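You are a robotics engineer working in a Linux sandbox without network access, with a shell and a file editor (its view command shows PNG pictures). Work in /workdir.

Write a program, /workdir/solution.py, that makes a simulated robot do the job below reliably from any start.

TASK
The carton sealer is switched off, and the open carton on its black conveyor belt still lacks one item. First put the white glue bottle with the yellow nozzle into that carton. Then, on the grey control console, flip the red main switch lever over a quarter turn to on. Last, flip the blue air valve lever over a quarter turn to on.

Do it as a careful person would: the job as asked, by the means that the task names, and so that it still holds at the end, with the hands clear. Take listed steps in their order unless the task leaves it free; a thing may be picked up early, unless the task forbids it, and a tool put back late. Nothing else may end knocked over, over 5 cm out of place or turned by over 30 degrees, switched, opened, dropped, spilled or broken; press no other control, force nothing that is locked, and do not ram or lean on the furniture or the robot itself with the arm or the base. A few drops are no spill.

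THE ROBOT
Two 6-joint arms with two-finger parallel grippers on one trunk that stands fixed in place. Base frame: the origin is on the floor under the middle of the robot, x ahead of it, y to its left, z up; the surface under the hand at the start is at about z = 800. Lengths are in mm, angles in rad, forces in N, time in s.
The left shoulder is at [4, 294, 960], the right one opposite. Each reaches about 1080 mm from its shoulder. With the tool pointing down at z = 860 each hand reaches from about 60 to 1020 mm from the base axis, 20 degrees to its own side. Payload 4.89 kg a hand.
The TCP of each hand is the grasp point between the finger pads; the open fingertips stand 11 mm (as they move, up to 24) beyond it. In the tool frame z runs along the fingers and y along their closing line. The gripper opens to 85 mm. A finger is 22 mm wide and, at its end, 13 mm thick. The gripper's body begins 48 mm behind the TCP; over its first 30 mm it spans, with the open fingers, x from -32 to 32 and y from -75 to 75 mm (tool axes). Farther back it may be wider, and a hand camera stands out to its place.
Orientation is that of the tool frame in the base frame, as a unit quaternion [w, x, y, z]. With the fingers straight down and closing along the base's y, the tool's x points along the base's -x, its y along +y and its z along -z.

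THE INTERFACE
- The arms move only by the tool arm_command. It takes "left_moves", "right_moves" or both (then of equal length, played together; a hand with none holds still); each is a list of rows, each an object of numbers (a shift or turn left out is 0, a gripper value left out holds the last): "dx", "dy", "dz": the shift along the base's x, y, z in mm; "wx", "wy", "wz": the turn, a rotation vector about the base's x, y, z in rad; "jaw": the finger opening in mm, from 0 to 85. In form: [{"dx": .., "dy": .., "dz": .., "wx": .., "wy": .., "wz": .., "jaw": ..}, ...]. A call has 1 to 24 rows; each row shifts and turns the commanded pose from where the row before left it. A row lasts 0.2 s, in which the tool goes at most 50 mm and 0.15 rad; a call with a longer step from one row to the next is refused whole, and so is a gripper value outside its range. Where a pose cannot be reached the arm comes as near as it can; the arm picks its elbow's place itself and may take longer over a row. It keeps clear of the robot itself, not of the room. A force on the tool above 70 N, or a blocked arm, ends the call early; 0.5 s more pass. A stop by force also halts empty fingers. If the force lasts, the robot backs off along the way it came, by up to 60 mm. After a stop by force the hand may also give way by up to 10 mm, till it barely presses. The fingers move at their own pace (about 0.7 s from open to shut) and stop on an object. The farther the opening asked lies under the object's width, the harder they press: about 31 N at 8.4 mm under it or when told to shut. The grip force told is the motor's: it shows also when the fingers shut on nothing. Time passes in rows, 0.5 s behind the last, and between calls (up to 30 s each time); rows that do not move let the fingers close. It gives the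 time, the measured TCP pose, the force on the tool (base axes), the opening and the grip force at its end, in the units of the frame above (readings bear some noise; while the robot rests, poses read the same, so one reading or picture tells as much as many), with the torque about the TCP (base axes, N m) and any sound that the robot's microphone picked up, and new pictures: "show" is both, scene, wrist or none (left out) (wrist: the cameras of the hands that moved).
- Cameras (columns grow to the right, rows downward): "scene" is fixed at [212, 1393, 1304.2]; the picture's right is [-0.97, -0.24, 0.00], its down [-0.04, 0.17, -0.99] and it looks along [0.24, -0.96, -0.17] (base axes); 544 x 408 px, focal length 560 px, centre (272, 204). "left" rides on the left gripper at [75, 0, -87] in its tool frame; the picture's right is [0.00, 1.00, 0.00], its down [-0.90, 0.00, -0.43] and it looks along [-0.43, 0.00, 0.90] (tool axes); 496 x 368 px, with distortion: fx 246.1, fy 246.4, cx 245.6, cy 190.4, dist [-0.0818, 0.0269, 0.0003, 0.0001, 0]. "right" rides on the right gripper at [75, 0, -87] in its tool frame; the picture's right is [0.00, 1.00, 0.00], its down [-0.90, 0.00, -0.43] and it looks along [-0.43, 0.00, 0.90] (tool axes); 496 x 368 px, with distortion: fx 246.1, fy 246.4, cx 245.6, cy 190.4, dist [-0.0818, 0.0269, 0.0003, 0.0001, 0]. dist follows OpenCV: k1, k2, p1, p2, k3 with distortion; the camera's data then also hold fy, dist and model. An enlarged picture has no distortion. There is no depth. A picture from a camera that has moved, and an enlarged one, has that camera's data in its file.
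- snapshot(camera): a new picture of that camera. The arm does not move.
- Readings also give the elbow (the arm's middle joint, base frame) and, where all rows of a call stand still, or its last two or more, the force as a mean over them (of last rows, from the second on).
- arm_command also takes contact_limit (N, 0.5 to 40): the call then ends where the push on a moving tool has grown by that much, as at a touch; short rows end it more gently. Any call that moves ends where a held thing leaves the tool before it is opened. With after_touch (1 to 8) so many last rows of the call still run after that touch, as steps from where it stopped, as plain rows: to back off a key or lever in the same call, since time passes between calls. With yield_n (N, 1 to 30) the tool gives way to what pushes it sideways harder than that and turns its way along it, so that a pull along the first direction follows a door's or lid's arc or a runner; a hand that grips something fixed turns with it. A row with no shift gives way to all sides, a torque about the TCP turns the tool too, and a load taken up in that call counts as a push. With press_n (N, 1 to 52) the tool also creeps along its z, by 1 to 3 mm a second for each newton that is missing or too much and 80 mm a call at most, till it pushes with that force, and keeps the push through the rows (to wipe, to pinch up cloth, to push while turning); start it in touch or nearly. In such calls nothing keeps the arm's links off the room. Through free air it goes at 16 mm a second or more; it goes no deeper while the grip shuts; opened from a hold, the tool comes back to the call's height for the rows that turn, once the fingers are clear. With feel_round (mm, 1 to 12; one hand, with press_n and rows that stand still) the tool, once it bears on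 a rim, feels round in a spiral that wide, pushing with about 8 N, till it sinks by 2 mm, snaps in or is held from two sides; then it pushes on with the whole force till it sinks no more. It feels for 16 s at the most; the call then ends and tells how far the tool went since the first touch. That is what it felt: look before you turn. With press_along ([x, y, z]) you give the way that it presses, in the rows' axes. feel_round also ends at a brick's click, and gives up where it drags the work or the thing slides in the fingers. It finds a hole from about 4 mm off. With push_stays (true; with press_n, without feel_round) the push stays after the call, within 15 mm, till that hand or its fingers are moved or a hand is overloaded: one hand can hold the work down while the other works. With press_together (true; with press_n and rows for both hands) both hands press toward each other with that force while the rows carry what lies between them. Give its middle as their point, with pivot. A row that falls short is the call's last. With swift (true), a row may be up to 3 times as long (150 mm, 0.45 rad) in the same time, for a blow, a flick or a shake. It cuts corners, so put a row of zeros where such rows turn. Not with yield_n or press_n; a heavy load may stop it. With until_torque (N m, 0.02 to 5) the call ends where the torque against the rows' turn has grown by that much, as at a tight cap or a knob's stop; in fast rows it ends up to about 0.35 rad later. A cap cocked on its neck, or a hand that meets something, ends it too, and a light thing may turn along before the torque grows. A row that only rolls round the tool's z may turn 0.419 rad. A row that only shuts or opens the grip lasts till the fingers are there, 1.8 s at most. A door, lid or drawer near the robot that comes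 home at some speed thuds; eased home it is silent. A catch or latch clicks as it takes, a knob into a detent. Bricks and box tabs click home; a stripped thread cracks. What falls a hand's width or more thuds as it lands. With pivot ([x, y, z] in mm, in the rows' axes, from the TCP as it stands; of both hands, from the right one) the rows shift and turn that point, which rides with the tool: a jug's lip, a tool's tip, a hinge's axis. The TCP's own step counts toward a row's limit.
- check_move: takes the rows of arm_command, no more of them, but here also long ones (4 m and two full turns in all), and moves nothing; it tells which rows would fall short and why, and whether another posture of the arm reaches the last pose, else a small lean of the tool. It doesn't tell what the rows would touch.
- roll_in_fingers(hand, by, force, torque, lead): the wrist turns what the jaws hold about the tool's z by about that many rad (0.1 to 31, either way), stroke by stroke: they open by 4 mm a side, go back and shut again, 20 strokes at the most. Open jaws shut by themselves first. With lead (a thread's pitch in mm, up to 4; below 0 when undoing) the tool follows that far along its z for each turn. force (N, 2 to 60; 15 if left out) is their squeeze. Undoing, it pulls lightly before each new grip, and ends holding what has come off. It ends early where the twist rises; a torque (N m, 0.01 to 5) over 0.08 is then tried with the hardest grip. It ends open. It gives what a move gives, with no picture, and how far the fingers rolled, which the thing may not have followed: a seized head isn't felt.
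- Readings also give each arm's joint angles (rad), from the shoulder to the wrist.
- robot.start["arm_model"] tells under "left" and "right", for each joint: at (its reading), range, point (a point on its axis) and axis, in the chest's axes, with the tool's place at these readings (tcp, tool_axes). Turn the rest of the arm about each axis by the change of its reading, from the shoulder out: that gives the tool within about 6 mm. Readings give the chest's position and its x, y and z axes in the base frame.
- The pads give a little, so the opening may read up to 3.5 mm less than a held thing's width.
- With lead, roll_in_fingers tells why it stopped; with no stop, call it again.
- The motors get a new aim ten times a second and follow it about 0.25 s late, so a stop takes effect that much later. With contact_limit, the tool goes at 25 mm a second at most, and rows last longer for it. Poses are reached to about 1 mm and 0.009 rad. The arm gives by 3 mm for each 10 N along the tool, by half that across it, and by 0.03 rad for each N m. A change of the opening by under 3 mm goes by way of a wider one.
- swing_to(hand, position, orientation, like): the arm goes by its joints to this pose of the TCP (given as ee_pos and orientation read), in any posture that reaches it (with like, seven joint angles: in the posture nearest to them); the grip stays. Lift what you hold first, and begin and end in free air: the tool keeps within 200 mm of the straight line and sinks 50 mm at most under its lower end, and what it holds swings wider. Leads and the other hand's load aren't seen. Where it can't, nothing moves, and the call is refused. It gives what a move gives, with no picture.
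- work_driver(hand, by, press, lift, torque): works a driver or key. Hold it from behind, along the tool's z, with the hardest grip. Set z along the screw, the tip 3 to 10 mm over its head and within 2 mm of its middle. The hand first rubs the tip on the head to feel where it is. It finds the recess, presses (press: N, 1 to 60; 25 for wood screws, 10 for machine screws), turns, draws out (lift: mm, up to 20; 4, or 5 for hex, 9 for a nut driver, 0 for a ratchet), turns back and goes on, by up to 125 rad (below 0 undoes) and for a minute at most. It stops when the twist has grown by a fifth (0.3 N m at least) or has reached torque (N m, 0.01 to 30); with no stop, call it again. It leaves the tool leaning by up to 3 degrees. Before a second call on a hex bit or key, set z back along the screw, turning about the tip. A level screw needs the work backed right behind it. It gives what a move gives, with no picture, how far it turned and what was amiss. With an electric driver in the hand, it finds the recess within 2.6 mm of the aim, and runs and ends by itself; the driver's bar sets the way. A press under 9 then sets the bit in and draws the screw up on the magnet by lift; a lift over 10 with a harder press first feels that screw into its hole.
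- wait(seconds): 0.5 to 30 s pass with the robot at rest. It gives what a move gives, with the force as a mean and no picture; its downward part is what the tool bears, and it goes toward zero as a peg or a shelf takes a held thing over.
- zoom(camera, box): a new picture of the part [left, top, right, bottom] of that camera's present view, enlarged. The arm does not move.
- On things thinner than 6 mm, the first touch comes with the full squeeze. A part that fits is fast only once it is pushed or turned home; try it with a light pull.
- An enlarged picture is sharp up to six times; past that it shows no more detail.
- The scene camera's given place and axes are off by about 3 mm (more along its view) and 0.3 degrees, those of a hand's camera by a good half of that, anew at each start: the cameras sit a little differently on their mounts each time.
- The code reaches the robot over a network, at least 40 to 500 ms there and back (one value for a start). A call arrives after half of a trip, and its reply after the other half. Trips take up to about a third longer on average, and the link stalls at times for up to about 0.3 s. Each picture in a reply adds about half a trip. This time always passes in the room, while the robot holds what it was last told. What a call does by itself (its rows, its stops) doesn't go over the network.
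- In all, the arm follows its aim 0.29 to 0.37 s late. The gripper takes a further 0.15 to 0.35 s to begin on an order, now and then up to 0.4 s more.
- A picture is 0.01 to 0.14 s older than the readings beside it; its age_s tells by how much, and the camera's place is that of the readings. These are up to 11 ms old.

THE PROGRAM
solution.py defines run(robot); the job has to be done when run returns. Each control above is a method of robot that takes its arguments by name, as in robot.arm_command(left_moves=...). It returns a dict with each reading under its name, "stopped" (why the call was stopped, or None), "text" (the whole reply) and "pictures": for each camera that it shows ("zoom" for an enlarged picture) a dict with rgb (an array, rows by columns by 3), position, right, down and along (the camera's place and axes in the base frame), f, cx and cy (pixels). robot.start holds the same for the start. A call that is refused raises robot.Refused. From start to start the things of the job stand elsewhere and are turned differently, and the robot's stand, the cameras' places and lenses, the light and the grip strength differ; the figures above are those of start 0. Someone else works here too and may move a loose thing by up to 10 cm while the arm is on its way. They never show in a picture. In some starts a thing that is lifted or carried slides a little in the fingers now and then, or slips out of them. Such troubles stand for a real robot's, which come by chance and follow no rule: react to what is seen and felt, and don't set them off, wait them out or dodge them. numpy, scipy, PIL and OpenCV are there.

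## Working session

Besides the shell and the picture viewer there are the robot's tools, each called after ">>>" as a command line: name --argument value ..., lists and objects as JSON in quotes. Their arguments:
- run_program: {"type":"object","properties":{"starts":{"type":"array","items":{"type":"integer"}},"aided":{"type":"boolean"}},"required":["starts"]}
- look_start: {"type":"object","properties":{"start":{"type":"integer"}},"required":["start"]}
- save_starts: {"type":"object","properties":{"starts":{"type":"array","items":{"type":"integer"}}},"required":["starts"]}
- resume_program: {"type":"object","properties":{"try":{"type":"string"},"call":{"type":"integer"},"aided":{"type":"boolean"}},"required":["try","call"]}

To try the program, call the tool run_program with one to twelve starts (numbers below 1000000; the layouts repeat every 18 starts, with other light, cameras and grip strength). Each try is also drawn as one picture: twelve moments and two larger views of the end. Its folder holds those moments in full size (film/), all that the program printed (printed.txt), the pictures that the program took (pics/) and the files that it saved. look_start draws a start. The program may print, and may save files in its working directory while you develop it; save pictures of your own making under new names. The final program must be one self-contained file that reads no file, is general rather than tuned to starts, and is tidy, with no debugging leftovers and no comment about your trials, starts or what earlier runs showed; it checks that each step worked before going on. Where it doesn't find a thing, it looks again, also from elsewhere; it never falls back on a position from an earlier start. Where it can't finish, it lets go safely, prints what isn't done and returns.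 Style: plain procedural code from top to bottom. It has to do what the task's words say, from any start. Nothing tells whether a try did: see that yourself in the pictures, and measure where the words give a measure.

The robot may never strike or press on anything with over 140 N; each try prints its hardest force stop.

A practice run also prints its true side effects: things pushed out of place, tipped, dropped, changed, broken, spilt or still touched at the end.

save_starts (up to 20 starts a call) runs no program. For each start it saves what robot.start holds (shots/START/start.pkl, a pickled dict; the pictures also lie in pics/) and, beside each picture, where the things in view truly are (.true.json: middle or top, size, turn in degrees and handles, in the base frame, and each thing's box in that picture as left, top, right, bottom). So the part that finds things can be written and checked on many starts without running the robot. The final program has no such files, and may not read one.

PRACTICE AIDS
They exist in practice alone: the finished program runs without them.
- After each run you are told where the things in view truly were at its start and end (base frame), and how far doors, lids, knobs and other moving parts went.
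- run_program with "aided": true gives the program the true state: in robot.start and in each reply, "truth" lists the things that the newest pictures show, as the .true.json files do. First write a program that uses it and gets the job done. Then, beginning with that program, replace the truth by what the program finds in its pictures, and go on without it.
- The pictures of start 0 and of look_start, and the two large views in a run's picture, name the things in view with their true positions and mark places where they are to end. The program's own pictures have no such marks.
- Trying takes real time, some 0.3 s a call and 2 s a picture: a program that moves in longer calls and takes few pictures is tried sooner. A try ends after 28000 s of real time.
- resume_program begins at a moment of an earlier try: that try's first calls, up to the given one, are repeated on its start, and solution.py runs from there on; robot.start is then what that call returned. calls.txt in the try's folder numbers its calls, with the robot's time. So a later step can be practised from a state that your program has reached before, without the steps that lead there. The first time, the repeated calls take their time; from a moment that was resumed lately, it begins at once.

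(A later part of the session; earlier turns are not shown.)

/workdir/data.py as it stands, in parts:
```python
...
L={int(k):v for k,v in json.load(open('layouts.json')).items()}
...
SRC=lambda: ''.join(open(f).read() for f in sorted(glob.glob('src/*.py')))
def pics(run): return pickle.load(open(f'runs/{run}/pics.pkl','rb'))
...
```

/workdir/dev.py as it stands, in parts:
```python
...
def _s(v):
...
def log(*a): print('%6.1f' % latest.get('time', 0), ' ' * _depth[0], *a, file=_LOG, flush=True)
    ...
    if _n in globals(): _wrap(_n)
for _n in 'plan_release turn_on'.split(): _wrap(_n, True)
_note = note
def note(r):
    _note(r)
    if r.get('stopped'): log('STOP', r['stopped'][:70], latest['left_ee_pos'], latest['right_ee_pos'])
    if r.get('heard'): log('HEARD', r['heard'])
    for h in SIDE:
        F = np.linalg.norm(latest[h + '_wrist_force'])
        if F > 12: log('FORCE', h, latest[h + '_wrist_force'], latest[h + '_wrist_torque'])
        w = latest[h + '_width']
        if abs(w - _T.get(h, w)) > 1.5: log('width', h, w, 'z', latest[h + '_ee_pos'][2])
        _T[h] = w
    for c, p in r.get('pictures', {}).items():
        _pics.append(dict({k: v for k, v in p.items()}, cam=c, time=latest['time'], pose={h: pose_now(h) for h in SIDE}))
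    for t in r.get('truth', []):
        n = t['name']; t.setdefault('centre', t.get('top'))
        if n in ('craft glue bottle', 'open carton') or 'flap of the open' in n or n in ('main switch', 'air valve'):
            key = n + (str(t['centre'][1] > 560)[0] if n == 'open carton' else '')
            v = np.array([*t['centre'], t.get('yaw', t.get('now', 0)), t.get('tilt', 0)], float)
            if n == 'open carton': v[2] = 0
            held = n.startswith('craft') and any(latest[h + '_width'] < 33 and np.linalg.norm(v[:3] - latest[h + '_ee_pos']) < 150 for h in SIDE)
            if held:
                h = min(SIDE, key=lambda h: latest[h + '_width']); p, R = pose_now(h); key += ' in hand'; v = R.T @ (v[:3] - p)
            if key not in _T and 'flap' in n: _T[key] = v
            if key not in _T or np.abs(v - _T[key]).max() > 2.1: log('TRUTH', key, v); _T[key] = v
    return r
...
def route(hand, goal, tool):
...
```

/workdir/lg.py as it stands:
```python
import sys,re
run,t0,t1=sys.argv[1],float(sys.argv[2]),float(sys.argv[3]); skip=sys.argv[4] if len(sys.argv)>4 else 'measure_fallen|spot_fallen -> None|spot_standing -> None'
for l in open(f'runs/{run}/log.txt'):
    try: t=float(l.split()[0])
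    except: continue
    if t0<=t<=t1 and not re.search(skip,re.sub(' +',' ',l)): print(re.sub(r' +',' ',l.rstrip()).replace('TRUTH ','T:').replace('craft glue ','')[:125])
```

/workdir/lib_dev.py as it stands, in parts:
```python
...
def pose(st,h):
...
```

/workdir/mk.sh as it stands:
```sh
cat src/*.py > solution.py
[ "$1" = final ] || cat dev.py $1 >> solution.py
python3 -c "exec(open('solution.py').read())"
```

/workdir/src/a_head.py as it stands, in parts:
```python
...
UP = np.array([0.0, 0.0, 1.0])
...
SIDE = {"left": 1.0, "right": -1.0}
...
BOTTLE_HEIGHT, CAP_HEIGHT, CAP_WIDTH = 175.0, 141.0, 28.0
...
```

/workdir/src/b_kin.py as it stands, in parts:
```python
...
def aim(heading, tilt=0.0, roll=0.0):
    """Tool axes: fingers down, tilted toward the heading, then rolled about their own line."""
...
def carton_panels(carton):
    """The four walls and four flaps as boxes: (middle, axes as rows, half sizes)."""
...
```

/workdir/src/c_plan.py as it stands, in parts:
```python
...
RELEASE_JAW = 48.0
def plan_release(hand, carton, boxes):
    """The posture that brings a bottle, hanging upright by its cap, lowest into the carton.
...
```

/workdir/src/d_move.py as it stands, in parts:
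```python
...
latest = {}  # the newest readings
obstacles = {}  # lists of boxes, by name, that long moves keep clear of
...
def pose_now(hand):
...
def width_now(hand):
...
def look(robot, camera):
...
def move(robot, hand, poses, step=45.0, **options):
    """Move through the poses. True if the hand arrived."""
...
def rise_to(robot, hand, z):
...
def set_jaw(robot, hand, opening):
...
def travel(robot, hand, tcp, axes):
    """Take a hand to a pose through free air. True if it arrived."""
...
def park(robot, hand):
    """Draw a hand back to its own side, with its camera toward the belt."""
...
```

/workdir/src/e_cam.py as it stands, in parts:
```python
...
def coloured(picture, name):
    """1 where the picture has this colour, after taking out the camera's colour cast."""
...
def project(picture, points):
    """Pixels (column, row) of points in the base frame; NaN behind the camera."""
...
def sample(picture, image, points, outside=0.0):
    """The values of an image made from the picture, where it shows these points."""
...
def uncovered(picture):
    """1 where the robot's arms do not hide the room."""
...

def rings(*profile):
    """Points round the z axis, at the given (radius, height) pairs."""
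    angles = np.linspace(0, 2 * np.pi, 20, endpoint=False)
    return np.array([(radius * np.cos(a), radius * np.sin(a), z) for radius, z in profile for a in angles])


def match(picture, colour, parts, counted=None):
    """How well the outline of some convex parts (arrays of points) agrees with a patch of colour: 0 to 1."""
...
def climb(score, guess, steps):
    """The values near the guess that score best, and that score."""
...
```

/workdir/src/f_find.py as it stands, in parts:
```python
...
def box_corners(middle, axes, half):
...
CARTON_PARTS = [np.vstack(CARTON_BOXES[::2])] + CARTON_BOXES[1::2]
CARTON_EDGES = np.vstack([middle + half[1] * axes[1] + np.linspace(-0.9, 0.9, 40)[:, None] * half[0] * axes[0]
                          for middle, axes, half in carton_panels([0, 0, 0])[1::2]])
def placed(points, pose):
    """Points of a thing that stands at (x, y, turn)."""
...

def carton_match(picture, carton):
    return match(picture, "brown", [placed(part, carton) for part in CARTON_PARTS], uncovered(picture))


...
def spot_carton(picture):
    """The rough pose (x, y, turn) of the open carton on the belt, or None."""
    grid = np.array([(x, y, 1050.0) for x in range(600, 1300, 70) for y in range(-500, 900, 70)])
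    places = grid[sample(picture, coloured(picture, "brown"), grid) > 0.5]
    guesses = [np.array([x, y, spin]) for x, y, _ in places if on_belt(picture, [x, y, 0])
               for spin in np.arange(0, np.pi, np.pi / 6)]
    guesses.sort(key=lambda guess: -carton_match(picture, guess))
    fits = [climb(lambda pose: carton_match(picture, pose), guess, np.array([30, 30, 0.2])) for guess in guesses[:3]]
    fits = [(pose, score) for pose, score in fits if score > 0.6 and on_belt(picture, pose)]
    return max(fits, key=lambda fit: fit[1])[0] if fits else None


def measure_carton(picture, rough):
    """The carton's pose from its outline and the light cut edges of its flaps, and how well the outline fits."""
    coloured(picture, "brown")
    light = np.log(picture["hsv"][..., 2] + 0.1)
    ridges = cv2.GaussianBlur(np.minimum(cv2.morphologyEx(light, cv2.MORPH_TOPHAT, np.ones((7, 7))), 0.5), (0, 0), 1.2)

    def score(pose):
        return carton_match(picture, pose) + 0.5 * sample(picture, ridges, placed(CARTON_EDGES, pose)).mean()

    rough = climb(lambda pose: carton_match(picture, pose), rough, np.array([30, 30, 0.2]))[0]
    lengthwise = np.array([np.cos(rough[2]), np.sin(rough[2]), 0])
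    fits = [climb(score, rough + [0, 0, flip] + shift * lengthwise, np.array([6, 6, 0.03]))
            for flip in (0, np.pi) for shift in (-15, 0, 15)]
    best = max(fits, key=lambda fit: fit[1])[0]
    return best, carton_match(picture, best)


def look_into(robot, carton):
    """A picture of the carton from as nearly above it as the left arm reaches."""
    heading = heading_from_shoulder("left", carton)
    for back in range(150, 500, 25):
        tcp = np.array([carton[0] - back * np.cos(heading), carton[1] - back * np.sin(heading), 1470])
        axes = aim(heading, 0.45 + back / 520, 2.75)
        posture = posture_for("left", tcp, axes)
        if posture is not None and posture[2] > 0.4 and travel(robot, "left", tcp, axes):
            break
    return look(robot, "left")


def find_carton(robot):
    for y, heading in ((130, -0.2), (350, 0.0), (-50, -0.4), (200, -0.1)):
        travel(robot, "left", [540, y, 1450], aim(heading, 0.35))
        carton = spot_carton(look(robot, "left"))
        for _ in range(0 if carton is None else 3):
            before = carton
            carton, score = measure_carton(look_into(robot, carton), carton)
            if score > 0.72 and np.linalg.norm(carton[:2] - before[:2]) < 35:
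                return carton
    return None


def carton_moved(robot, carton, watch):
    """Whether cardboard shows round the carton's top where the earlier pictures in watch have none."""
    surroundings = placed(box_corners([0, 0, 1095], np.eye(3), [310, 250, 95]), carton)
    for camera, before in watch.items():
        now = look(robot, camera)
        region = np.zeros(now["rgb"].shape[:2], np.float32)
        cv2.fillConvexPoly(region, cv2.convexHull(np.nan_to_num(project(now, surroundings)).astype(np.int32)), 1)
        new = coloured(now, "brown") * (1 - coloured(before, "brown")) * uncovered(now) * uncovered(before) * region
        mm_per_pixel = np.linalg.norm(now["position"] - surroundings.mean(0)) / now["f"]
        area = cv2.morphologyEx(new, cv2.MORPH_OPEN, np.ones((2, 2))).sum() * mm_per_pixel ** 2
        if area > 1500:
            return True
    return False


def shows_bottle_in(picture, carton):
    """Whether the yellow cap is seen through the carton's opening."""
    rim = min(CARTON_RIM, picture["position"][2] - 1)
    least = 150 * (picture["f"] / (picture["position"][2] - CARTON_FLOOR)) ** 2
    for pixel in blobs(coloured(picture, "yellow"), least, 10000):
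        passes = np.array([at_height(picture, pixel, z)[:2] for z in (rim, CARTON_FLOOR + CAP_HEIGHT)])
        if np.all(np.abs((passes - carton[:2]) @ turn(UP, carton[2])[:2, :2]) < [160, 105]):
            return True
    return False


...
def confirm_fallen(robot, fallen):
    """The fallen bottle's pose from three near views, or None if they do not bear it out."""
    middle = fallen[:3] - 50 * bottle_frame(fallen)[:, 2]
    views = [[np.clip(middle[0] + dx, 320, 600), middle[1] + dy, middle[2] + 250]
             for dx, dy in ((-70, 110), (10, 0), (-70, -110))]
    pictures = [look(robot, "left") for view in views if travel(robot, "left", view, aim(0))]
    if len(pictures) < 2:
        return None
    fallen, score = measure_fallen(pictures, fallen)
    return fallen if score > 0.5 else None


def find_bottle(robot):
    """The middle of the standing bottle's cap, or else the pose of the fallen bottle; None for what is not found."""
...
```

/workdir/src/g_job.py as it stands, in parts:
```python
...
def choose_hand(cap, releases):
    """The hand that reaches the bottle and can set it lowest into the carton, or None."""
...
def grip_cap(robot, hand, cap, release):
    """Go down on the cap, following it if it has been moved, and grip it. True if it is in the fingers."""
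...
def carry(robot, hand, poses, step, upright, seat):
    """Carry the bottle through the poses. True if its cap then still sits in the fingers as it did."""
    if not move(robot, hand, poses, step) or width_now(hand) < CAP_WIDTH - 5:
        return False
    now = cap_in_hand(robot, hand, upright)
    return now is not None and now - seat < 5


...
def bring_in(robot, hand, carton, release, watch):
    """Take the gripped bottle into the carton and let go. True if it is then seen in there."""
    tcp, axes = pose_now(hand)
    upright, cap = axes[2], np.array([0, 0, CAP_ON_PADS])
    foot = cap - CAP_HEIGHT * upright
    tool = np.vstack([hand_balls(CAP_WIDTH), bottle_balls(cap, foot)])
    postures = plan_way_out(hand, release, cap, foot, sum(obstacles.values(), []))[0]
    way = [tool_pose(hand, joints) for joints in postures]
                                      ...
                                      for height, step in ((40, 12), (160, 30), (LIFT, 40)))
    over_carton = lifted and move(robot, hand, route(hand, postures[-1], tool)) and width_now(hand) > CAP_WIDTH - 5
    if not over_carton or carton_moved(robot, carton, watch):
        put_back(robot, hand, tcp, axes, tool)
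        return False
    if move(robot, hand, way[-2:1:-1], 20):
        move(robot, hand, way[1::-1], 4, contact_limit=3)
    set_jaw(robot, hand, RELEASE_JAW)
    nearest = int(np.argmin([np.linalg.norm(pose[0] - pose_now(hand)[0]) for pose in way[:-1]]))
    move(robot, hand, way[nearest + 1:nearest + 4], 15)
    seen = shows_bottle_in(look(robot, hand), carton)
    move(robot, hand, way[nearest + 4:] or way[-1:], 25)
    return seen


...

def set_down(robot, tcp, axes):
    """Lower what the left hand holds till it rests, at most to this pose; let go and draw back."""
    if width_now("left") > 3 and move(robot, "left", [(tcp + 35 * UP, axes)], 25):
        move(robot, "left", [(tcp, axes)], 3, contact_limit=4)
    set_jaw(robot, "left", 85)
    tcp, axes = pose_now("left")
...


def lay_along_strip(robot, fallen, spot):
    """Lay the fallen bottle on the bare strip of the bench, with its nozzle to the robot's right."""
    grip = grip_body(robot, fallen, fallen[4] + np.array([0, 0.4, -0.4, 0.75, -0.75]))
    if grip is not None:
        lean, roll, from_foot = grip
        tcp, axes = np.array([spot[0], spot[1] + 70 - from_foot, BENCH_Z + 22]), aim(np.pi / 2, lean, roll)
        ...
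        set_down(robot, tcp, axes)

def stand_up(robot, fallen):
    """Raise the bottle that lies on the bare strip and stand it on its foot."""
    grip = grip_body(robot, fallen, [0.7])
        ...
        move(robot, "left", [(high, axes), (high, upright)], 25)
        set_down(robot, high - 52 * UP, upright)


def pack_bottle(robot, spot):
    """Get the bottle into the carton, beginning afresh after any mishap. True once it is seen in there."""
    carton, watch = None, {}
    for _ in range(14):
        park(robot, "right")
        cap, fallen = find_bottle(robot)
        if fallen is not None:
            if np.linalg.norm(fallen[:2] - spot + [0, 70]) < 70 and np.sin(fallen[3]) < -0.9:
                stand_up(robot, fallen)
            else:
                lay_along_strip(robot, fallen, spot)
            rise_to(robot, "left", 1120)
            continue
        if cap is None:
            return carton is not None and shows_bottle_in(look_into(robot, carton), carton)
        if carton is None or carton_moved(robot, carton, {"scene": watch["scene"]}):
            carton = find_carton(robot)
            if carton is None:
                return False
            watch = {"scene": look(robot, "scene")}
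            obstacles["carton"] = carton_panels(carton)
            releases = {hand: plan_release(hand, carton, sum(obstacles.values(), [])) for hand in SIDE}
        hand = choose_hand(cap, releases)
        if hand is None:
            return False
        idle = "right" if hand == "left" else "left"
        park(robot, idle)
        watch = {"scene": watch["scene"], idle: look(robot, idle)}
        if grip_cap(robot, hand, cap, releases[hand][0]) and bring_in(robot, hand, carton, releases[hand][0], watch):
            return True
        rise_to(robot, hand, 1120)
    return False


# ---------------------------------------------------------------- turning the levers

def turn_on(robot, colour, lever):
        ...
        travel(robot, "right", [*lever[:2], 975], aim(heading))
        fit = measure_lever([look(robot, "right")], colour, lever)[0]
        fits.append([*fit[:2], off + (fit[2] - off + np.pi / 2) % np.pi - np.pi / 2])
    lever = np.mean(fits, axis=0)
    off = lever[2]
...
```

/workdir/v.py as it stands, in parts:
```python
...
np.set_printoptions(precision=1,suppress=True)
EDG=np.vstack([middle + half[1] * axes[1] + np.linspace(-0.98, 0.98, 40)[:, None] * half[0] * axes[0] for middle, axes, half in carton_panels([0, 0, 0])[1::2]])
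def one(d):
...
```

```bash
cd /workdir && python3 - <<'E'
def sub(f,a,b):
    s=open(f).read(); assert s.count(a)==1,(f,a,s.count(a)); open(f,'w').write(s.replace(a,b))
sub('src/e_cam.py','''def rings(*profile):''','''def outline(picture, points):
    """1 inside the convex outline of these points."""
    mask = np.zeros(picture["rgb"].shape[:2], np.float32)
    return cv2.fillConvexPoly(mask, cv2.convexHull(np.nan_to_num(project(picture, points)).astype(np.int32)), 1)


def rings(*profile):''')
s=open('src/f_find.py').read()
a=s.index('def measure_carton'); b=s.index('def look_into')
s=s[:a]+'''def measure_carton(pictures, rough):
    """The carton's pose from its outlines and the light cut edges of its flaps, and how well the outlines fit."""
    room = placed(box_corners([0, 0, 990], np.eye(3), [225, 160, 195]), rough)
    counted = [uncovered(picture) * outline(picture, room) for picture in pictures]
    light = np.log(pictures[-1]["rgb"].max(2).astype(np.float32) + 25)
    ridges = cv2.GaussianBlur(np.minimum(cv2.morphologyEx(light, cv2.MORPH_TOPHAT, np.ones((7, 7))), 0.5), (0, 0), 1.2)

    def agreement(pose):
        return [carton_match(picture, pose, mask) for picture, mask in zip(pictures, counted)]

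    def score(pose):
        return np.mean(agreement(pose)) + 0.5 * sample(pictures[-1], ridges, placed(CARTON_EDGES, pose)).mean()

    rough = climb(lambda pose: sum(agreement(pose)), rough, np.array([20, 20, 0.1]))[0]
    lengthwise = np.array([np.cos(rough[2]), np.sin(rough[2]), 0])
    fits = [climb(score, rough + [0, 0, flip] + shift * lengthwise, np.array([6, 6, 0.03]))
            for flip in (0, np.pi) for shift in (-15, 0, 15)]
    best = max(fits, key=lambda fit: fit[1])[0]
    return best, min(agreement(best))


'''+s[b:]
s=s.replace('''def carton_match(picture, carton):
    return match(picture, "brown", [placed(part, carton) for part in CARTON_PARTS], uncovered(picture))
''','''def carton_match(picture, carton, counted):
    return match(picture, "brown", [placed(part, carton) for part in CARTON_PARTS], counted)
''')
s=s.replace('''    guesses.sort(key=lambda guess: -carton_match(picture, guess))
    fits = [climb(lambda pose: carton_match(picture, pose), guess, np.array([30, 30, 0.2])) for guess in guesses[:3]]
''','''    guesses.sort(key=lambda guess: -carton_match(picture, guess, uncovered(picture)))
    fits = [climb(lambda pose: carton_match(picture, pose, uncovered(picture)), guess, np.array([30, 30, 0.2]))
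            for guess in guesses[:3]]
''')
a=s.index('def find_carton'); b=s.index('def shows_bottle_in')
s=s[:a]+'''def find_carton(robot):
    """The carton's pose, from one view of its side and one from above that agree; or None."""
    for y, heading in ((130, -0.2), (350, 0.0), (-50, -0.4), (200, -0.1), (130, -0.2)):
        travel(robot, "left", [540, y, 1450], aim(heading, 0.35))
        first = look(robot, "left")
        carton = spot_carton(first)
        if carton is not None:
            pictures = [first, look_into(robot, carton)]
            for _ in range(2):
                carton, score = measure_carton(pictures, carton)
            if score > 0.85:
                return carton
    return None


def carton_moved(robot, carton, watch):
    """Whether cardboard shows round the carton's top where the earlier pictures in watch have none."""
    surroundings = placed(box_corners([0, 0, 1095], np.eye(3), [310, 250, 95]), carton)
    for camera, before in watch.items():
        now = look(robot, camera)
        counted = uncovered(now) * uncovered(before) * outline(now, surroundings)
        new = coloured(now, "brown") * (1 - coloured(before, "brown")) * counted
        mm_per_pixel = np.linalg.norm(now["position"] - surroundings.mean(0)) / now["f"]
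        if cv2.morphologyEx(new, cv2.MORPH_OPEN, np.ones((2, 2))).sum() * mm_per_pixel ** 2 > 1500:
            return True
    return False


'''+s[b:]
s=s.replace('np.linspace(-0.9, 0.9, 40)','np.linspace(-0.98, 0.98, 40)')
open('src/f_find.py','w').write(s)
E
cat > tcarton.py <<'E'
from data import *
exec(SRC())
import re,sys
from multiprocessing import Pool
np.set_printoptions(precision=1,suppress=True)
def one(d):
    s=int(d.split('start')[1]); txt=open(d+'/log.txt').read()
    t1=float(re.search(r'([\d.]+) +spot_carton +-> \[',txt)[1]); t2=float(re.search(r'([\d.]+) +measure_carton',txt)[1])
    P=pics(d[5:]); a,b=[[p for p in P if abs(p['time']-t)<.06 and p['cam']=='left'][0] for t in (t1,t2)]
    for p in (a,b):
        for k in ('brown','hsv'): p.pop(k,None)
    c=np.array(L[s%18]['carton']); c[2]=np.radians(c[2])
    r=spot_carton(a); out=d[5:].ljust(12)+str(r[:2]-c[:2])
    for _ in range(2):
        r,sc=measure_carton([a,b],r); e=r-c; e[2]=np.degrees((e[2]+np.pi)%(2*np.pi)-np.pi); out+=' | %s %.2f'%(e,sc)
    return out
for o in Pool(4).map(one,sorted(glob.glob(f'runs/{sys.argv[1]}_start*'))): print(o)
E
python3 tcarton.py '01[125]'
```

```text
011_start0  [ 4.7 -1.4] | [-2.1 -1.5  0.7] 0.96 | [-2.1 -1.5  0.7] 0.96
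011_start16 [ 0.1 -2.7] | [0.  1.  0.3] 0.96 | [0.1 1.  0.4] 0.96
012_start1  [ 7.1 -4.2] | [ 0.5 -1.4 -0.4] 0.95 | [ 0.5 -1.4 -0.4] 0.95
012_start11 [ 5.6 -1.6] | [-2.2 -1.1 -0.2] 0.96 | [-2.1 -1.1 -0.2] 0.96
012_start2  [ 5.7 -1.7] | [-3.5  0.9  0.5] 0.95 | [-3.5  0.9  0.5] 0.95
012_start3  [ 2.  -0.3] | [ 0.9  0.6 -0.3] 0.95 | [ 0.8  0.7 -0.2] 0.95
012_start4  [10.6 -7.6] | [-2.7  0.4 -0.5] 0.95 | [-2.6  0.4 -0.5] 0.95
012_start5  [ 5.2 -1.2] | [1.7 1.6 0.2] 0.95 | [1.7 1.5 0.2] 0.95
012_start6  [-3.5  1.6] | [ 1.6 -0.8 -0.4] 0.85 | [ 1.6 -0.8 -0.3] 0.86
012_start7  [ 4.5 -3.4] | [ 0.2 -0.7  0.3] 0.97 | [ 0.4 -0.8  0.1] 0.97
015_start10 [1.8 0.1] | [ 0.5 -2.4  0.7] 0.95 | [ 0.4 -2.4  0.7] 0.95
015_start12 [4.6 0.2] | [-0.  -1.7 -0.6] 0.96 | [-0.1 -1.7 -0.7] 0.96
015_start13 [5.1 2.8] | [-3.1 -0.1  0.4] 0.84 | [-3.1 -0.   0.4] 0.84
015_start14 [ 5.1 -3. ] | [ 0.3 -0.9 -0.3] 0.95 | [ 0.3 -0.9 -0.3] 0.95
015_start15 [5.6 0. ] | [-0.6 -3.2  0.7] 0.96 | [-0.7 -3.2  0.6] 0.96
015_start17 [ 1.1 -2.3] | [1.5 0.8 0.5] 0.96 | [1.6 0.6 0.5] 0.96
015_start3  [ 3.4 -0.2] | [ 0.7  0.5 -0.2] 0.95 | [ 0.7  0.7 -0.3] 0.95
015_start8  [-0.  -4.4] | [ 1.1 -1.1  0.2] 0.96 | [ 1.1 -0.9  0.3] 0.96
015_start9  [2.3 1.2] | [1.3 0.1 0.1] 0.96 | [1.3 0.1 0.1] 0.96
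```

```bash
cd /workdir && grep -h "NEAR\|FORCE" runs/015*/log.txt | cut -c1-110 | head -30; python3 - <<'E'
def sub(f,a,b):
    s=open(f).read(); assert s.count(a)==1,(f,a,s.count(a)); open(f,'w').write(s.replace(a,b))
f='src/f_find.py'
sub(f,'''            pictures = [first, look_into(robot, carton)]
            for _ in range(2):
                carton, score = measure_carton(pictures, carton)
            if score > 0.85:
''','''            carton, score = measure_carton([first, look_into(robot, carton)], carton)
            if score > 0.87:
''')
sub(f,'return best, min(agreement(best))','return best, agreement(best)[-1]')
sub(f,'and how well the outlines fit.','and how well the last one fits.')
sub(f,'''    views = [[np.clip(middle[0] + dx, 320, 600), middle[1] + dy, middle[2] + 250]
             for dx, dy in ((-70, 110), (10, 0), (-70, -110))]
    pictures = [look(robot, "left") for view in views if travel(robot, "left", view, aim(0))]
''','''    axes = aim(0, np.clip((middle[0] - 450) / 500, -0.6, 0.3))
    views = [middle - axes @ [across, aside, 240] for across, aside in ((-80, 110), (-20, 0), (-80, -110))]
    pictures = [look(robot, "left") for view in views if travel(robot, "left", view, axes)]
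''')
E
sed -i 's/for _ in range(2):/for _ in range(1):/' tcarton.py; python3 tcarton.py '01[25]' | awk '{print $1,$NF}' | tr '\n' ' '; grep -n " 14[0-9]\.[0-9] s" runs/015_start9/calls.txt
```

```text
012_start1 0.95 012_start11 0.96 012_start2 0.95 012_start3 0.95 012_start4 0.95 012_start5 0.95 012_start6 0.96 012_start7 0.97 015_start10 0.95 015_start12 0.96 015_start13 0.92 015_start14 0.95 015_start15 0.96 015_start17 0.96 015_start3 0.95 015_start8 0.96 015_start9 0.96 70:70 141.2 s arm_command
71:71 143.4 s arm_command
72:72 148.8 s arm_command
73:73 149.1 s snapshot
```

```bash
cd /workdir && python3 - <<'E'
def sub(f,a,b):
    s=open(f).read(); assert s.count(a)==1,(f,a,s.count(a)); open(f,'w').write(s.replace(a,b))
f='src/g_job.py'
sub(f,'return now is not None and now - seat < 5','return now is not None and now - seat < 9')
sub(f,'''    over_carton = lifted and move(robot, hand, route(hand, postures[-1], tool)) and width_now(hand) > CAP_WIDTH - 5
''','''    over_carton = lifted and move(robot, hand, route(hand, postures[-1], tool)) and width_now(hand) > 3
''')
sub(f,'''    if move(robot, hand, way[-2:1:-1], 20):
        move(robot, hand, way[1::-1], 4, contact_limit=3)
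    set_jaw(robot, hand, RELEASE_JAW)
    nearest = int(np.argmin([np.linalg.norm(pose[0] - pose_now(hand)[0]) for pose in way[:-1]]))
    move(robot, hand, way[nearest + 1:nearest + 4], 15)
    seen = shows_bottle_in(look(robot, hand), carton)
    move(robot, hand, way[nearest + 4:] or way[-1:], 25)
    return seen
''','''    if move(robot, hand, way[-2:2:-1], 20):
        move(robot, hand, way[2::-1], 4, contact_limit=3)
    set_jaw(robot, hand, RELEASE_JAW)
    way = way[np.argmin([np.linalg.norm(pose[0] - pose_now(hand)[0]) for pose in way[:-1]]) + 1:]
    seen = False
    for first in range(0, len(way), 5):
        move(robot, hand, way[first:first + 5], 20)
        seen = seen or shows_bottle_in(look(robot, hand), carton)
    return seen
''')
sub(f,'''with its nozzle to the robot's right."""''','''with its nozzle to the robot's right.

    True if it was gripped.
    """''')
sub(f,'''        set_down(robot, tcp, axes)


def stand_up''','''        set_down(robot, tcp, axes)
    return grip is not None


def stand_up''')
sub(f,'''and stand it on its foot."""''','''and stand it on its foot. True if it was gripped."""''')
sub(f,'''        set_down(robot, high - 52 * UP, upright)
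''','''        set_down(robot, high - 52 * UP, upright)
    return grip is not None
''')
s=open(f).read()
a=s.index('def pack_bottle'); b=s.index('# ---------------------------------------------------------------- turning')
s=s[:a]+'''def pack_bottle(robot, spot):
    """Get the bottle into the carton, beginning afresh after any mishap. True once it is seen in there."""
    carton, scene, releases, misses = None, None, None, 0
    for _ in range(30):
        park(robot, "right")
        cap, fallen = find_bottle(robot)
        hand, gripped = "left", False
        if fallen is not None:
            on_strip = np.linalg.norm(fallen[:2] - spot + [0, 70]) < 70 and np.sin(fallen[3]) < -0.9
            gripped = stand_up(robot, fallen) if on_strip and not misses else lay_along_strip(robot, fallen, spot)
        elif cap is not None:
            if carton is None or carton_moved(robot, carton, {"scene": scene}):
                carton, scene = find_carton(robot), look(robot, "scene")
                if carton is None:
                    return False
                obstacles["carton"] = carton_panels(carton)
                releases = {side: plan_release(side, carton, sum(obstacles.values(), [])) for side in SIDE}
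            hand = choose_hand(cap, releases)
            if hand is None:
                return False
            idle = "right" if hand == "left" else "left"
            park(robot, idle)
            watch = {"scene": scene, idle: look(robot, idle)}
            gripped = grip_cap(robot, hand, cap, releases[hand][0])
            if gripped and bring_in(robot, hand, carton, releases[hand][0], watch):
                return True
        elif carton is not None and shows_bottle_in(look_into(robot, carton), carton):
            return True
        rise_to(robot, hand, 1120)
        misses = 0 if gripped else misses + 1
        if misses == 4:
            break
    return False


'''+s[b:]
s=s.replace('''        fit = measure_lever([look(robot, "right")], colour, lever)[0]
        fits.append([*fit[:2], off + (fit[2] - off + np.pi / 2) % np.pi - np.pi / 2])
''','''        fit, score = measure_lever([look(robot, "right")], colour, lever)
        if score > 0.65:
            fits.append([*fit[:2], off + (fit[2] - off + np.pi / 2) % np.pi - np.pi / 2])
    if not fits:
        return False
''')
open(f,'w').write(s)
sub('dev.py',"""        if n in ('craft glue bottle', 'open carton') or""","""        if 'now' not in t and n not in ('craft glue bottle', 'open carton') and t['centre'] is not None:
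            c = np.array(t['centre'], float); known = _T.setdefault('K' + n, [])
            if not any(np.linalg.norm(c - k) < 6 for k in known):
                known.append(c)
                if latest['time'] > 32: log('NEWPOS', n, c)
        if n in ('craft glue bottle', 'open carton') or""")
sub('dev.py',"for _n in 'plan_release turn_on'","""_ml = measure_lever
def measure_lever(p, c, xy):
    r = _ml(p, c, xy)
    if latest['time'] > 20: log('lever', c, _s(r))
    return r
for _n in 'plan_release turn_on'""")
E
bash mk.sh
```

```text
(no output)
```

>>> resume_program --try "015_start9" --call 71 --aided true

```text
start 9: the program ran to its end; ended at 527 s after 164 calls; force stops 0; side effects: none; picture: runs/017_start9/film.png
truly, at the start (base frame, mm): craft glue bottle middle [299.0, 274.0, 887.0], turned -8.0 degrees; main switch middle [590.0, -70.0, 872.0], turned to 0.0 degrees (shut 0.0, open 90.0); air valve middle [590.0, -150.0, 872.0], turned to 0.0 degrees (shut 0.0, open 90.0); arm button middle [505.0, -285.0, 866.0], slid to -0.0 (shut 0.0, open 5.0); front emergency stop middle [515.0, -405.0, 886.0], slid to 0.0 (shut 0.0, open 8.0); jog button middle [505.0, -230.0, 866.0], slid to -0.0 (shut 0.0, open 5.0); counter zero button middle [505.0, -340.0, 866.0], slid to -0.0 (shut 0.0, open 5.0); speed dial middle [590.0, -225.0, 872.0], turned to 45.0 degrees (shut 0.0, open 90.0); reset button middle [505.0, -175.0, 866.0], slid to -0.0 (shut 0.0, open 5.0); stop button middle [505.0, -120.0, 866.0], slid to -0.0 (shut 0.0, open 5.0); leading flap of the open carton middle [848.0, -82.0, 1113.0], turned to 17.0 degrees (shut 90.0, open 0.0); start button middle [505.0, -65.0, 866.0], slid to -0.0 (shut 0.0, open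 5.0)
truly, at the end (base frame, mm): craft glue bottle middle [841.0, 5.0, 901.0], turned 48.0 degrees; open carton top [933.0, 55.0, 814.0], turned -122.0 degrees; main switch middle [590.0, -70.0, 872.0], turned to 90.0 degrees (shut 0.0, open 90.0); air valve middle [590.0, -150.0, 872.0], turned to 90.0 degrees (shut 0.0, open 90.0)
truly, parts that move: main switch turns from 0 (shut) to 90 (open) degrees: 0 at the start, 0 to 90 on the way, 90 at the end; air valve turns from 0 (shut) to 90 (open) degrees: 0 at the start, 0 to 90 on the way, 90 at the end; arm button slides from 0 (shut) to 5 (open) mm: -0 at the start, -0 to -0 on the way, -0 at the end; front emergency stop slides from 0 (shut) to 8 (open) mm: 0 at the start, 0 to 0 on the way, 0 at the end; jog button slides from 0 (shut) to 5 (open) mm: -0 at the start, -0 to -0 on the way, -0 at the end; counter zero button slides from 0 (shut) to 5 (open) mm: -0 at the start, -0 to -0 on the way, -0 at the end; speed dial turns from 0 (shut) to 90 (open) degrees: 45 at the start, 45 to 45 on the way, 45 at the end; reset button slides from 0 (shut) to 5 (open) mm: -0 at the start, -0 to -0 on the way, -0 at the end
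Done.
```

```bash
cd /workdir && python3 lg.py 017_start9 0 900 'measure_fallen|spot_fallen|spot_standing|flap|plan_rel|NEWPOS|_carton|carton_moved|put_back|choose' | cut -c1-100
```

```text
 140.4 T:bottle [265. 163. 821. -16. 90.]
 140.4 T:main switch [590. -70. 872. 0. 0.]
 140.4 T:air valve [ 590. -150. 872. 0. 0.]
 147.9 lever red ([ 516.32 -119.38 0.22],0.32)
 147.9 lever red ([ 526.25 -425.39 0.5 ],0.80)
 147.9 lever red ([593.56 -70.01 1.29],0.75)
 147.9 lever blue ([ 515.95 -176.84 -0.14],0.32)
 147.9 lever blue ([ 591.42 -151.88 1.73],0.90)
 147.9 spot_levers -> {red:[593.56 -70.01 1.29],blue:[ 591.42 -151.88 1.73]}
 182.8 confirm_fallen -> [249.33 113.31 821.7 4.43 -0.01 -0.08] (1.6s)
 182.8 find_bottle -> (None,[249.33 113.31 821.7 4.43 -0.01 -0.08]) (6.7s)
 186.8 width left 85.1 z 1075.5
 202.1 width left 64.8 z 825.7
 202.1 grip_body -> (-0.01,3.14,70)
 204.7 T:bottle [ 266. 164. 1036. -16. 90.]
 208.1 T:bottle [ 339. -72. 1036. -1. 90.]
 210.6 T:bottle [338. -66. 853. -1. 90.]
 214.1 STOP stopped in row 13 (left hand): the force on the tool changed by as muc [336.8, -48.9, 82
 214.1 T:bottle [336. -68. 821. -1. 90.]
 215.8 width left 85.4 z 826.3
 218.2 lay_along_strip -> True
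 248.5 confirm_fallen -> [ 334.5 -119.17 821.8 4.7 0.02 0.01] (1.9s)
 248.5 find_bottle -> (None,[ 334.5 -119.17 821.8 4.7 0.02 0.01]) (7.0s)
 265.5 width left 65.1 z 824.7
 265.5 grip_body -> (0.70,3.14,70)
 270.0 T:bottle [336. -52. 937. -4. 1.]
 271.2 T:bottle [336. -51. 919. -4. 1.]
 274.6 STOP stopped in row 12 (left hand): the force on the tool changed by as muc [335.0, -46.5, 86
 274.6 T:bottle [335. -51. 888. -4. 1.]
 276.5 width left 85.1 z 867.8
 278.9 stand_up -> True
 290.2 find_bottle -> ([333.4 -49.08 941. ],None)
 302.1 T:open cartonF [ 933. 55. 0. -122. 0.]
 309.7 width left 70.6 z 1471.5
 329.6 width left 29.0 z 952.1
 329.6 T:bottle in hand [-2.15 0.71 64.07]
 329.6 grip_cap -> True
 329.6 cap_in_hand -> 3.12
 332.8 width left 9.2 z 993.6
 332.8 T:bottle in hand [ -4.5 -0.06 105.51]
 334.3 STOP stopped in row 2 (left hand): the force on the tool changed by as much [335.3, -50.8, 99
 336.6 width left 69.5 z 993.5
 336.6 bring_in -> False
 346.8 find_bottle -> ([333.7 -49.49 941. ],None)
 366.3 width left 29.0 z 954.3
 366.3 T:bottle in hand [-2.29 -0.67 66.26]
 366.3 grip_cap -> True
 366.3 cap_in_hand -> 4.71
 369.1 width left 9.0 z 993.6
 369.1 T:bottle in hand [ -2.57 -1.13 105.57]
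 370.4 STOP stopped in row 3 (left hand): the force on the tool changed by as much [335.5, -49.7, 99
 372.6 width left 70.9 z 993.5
 372.6 bring_in -> False
 383.0 find_bottle -> ([334.32 -50.46 941. ],None)
 402.5 width left 29.1 z 955.0
 402.5 T:bottle in hand [-1.58 0.6 66.99]
 402.5 grip_cap -> True
 402.5 cap_in_hand -> 6.17
 405.2 cap_in_hand -> 6.30
 407.8 cap_in_hand -> 6.43
 410.3 cap_in_hand -> 7.02
 428.1 width left 47.7 z 985.8
 428.1 T:bottle [841. 5. 901. 48. 0.]
 430.8 shows_bottle_in -> True
 438.8 bring_in -> True (1.4s)
 438.8 pack_bottle -> True (25.8s)
 449.9 width right 36.3 z 1400.7
 458.4 lever red ([590.13 -71.18 1.58],0.91)
 467.6 lever red ([591.2 -69.62 1.57],0.92)
 473.6 width right 12.0 z 896.5
 477.3 T:main switch [590. -70. 872. 78. 0.]
 480.7 STOP stopped in row 13 (right hand): the torque grew by the amount asked; t [400.6, 679.7, 13
 480.7 HEARD click
 480.7 T:main switch [590. -70. 872. 90. 0.]
 482.4 width right 35.8 z 896.6
 484.9 lever red ([591.57 -70.98 -0. ],0.91)
 484.9 turn_on (red) -> True
 491.8 lever blue ([ 590.41 -151.25 1.58],0.94)
 500.6 lever blue ([ 591.36 -149.8 1.57],0.94)
 506.6 width right 11.9 z 896.8
 510.1 T:air valve [ 590. -150. 872. 78.1 0. ]
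 513.5 STOP stopped in row 13 (right hand): the torque grew by the amount asked; t [400.7, 679.6, 13
 513.5 HEARD click
 513.5 T:air valve [ 590. -150. 872. 90. 0.]
 515.3 width right 35.4 z 896.7
 517.7 lever blue ([ 591.2 -150.81 -0.02],0.93)
 517.7 turn_on (blue) -> True
```

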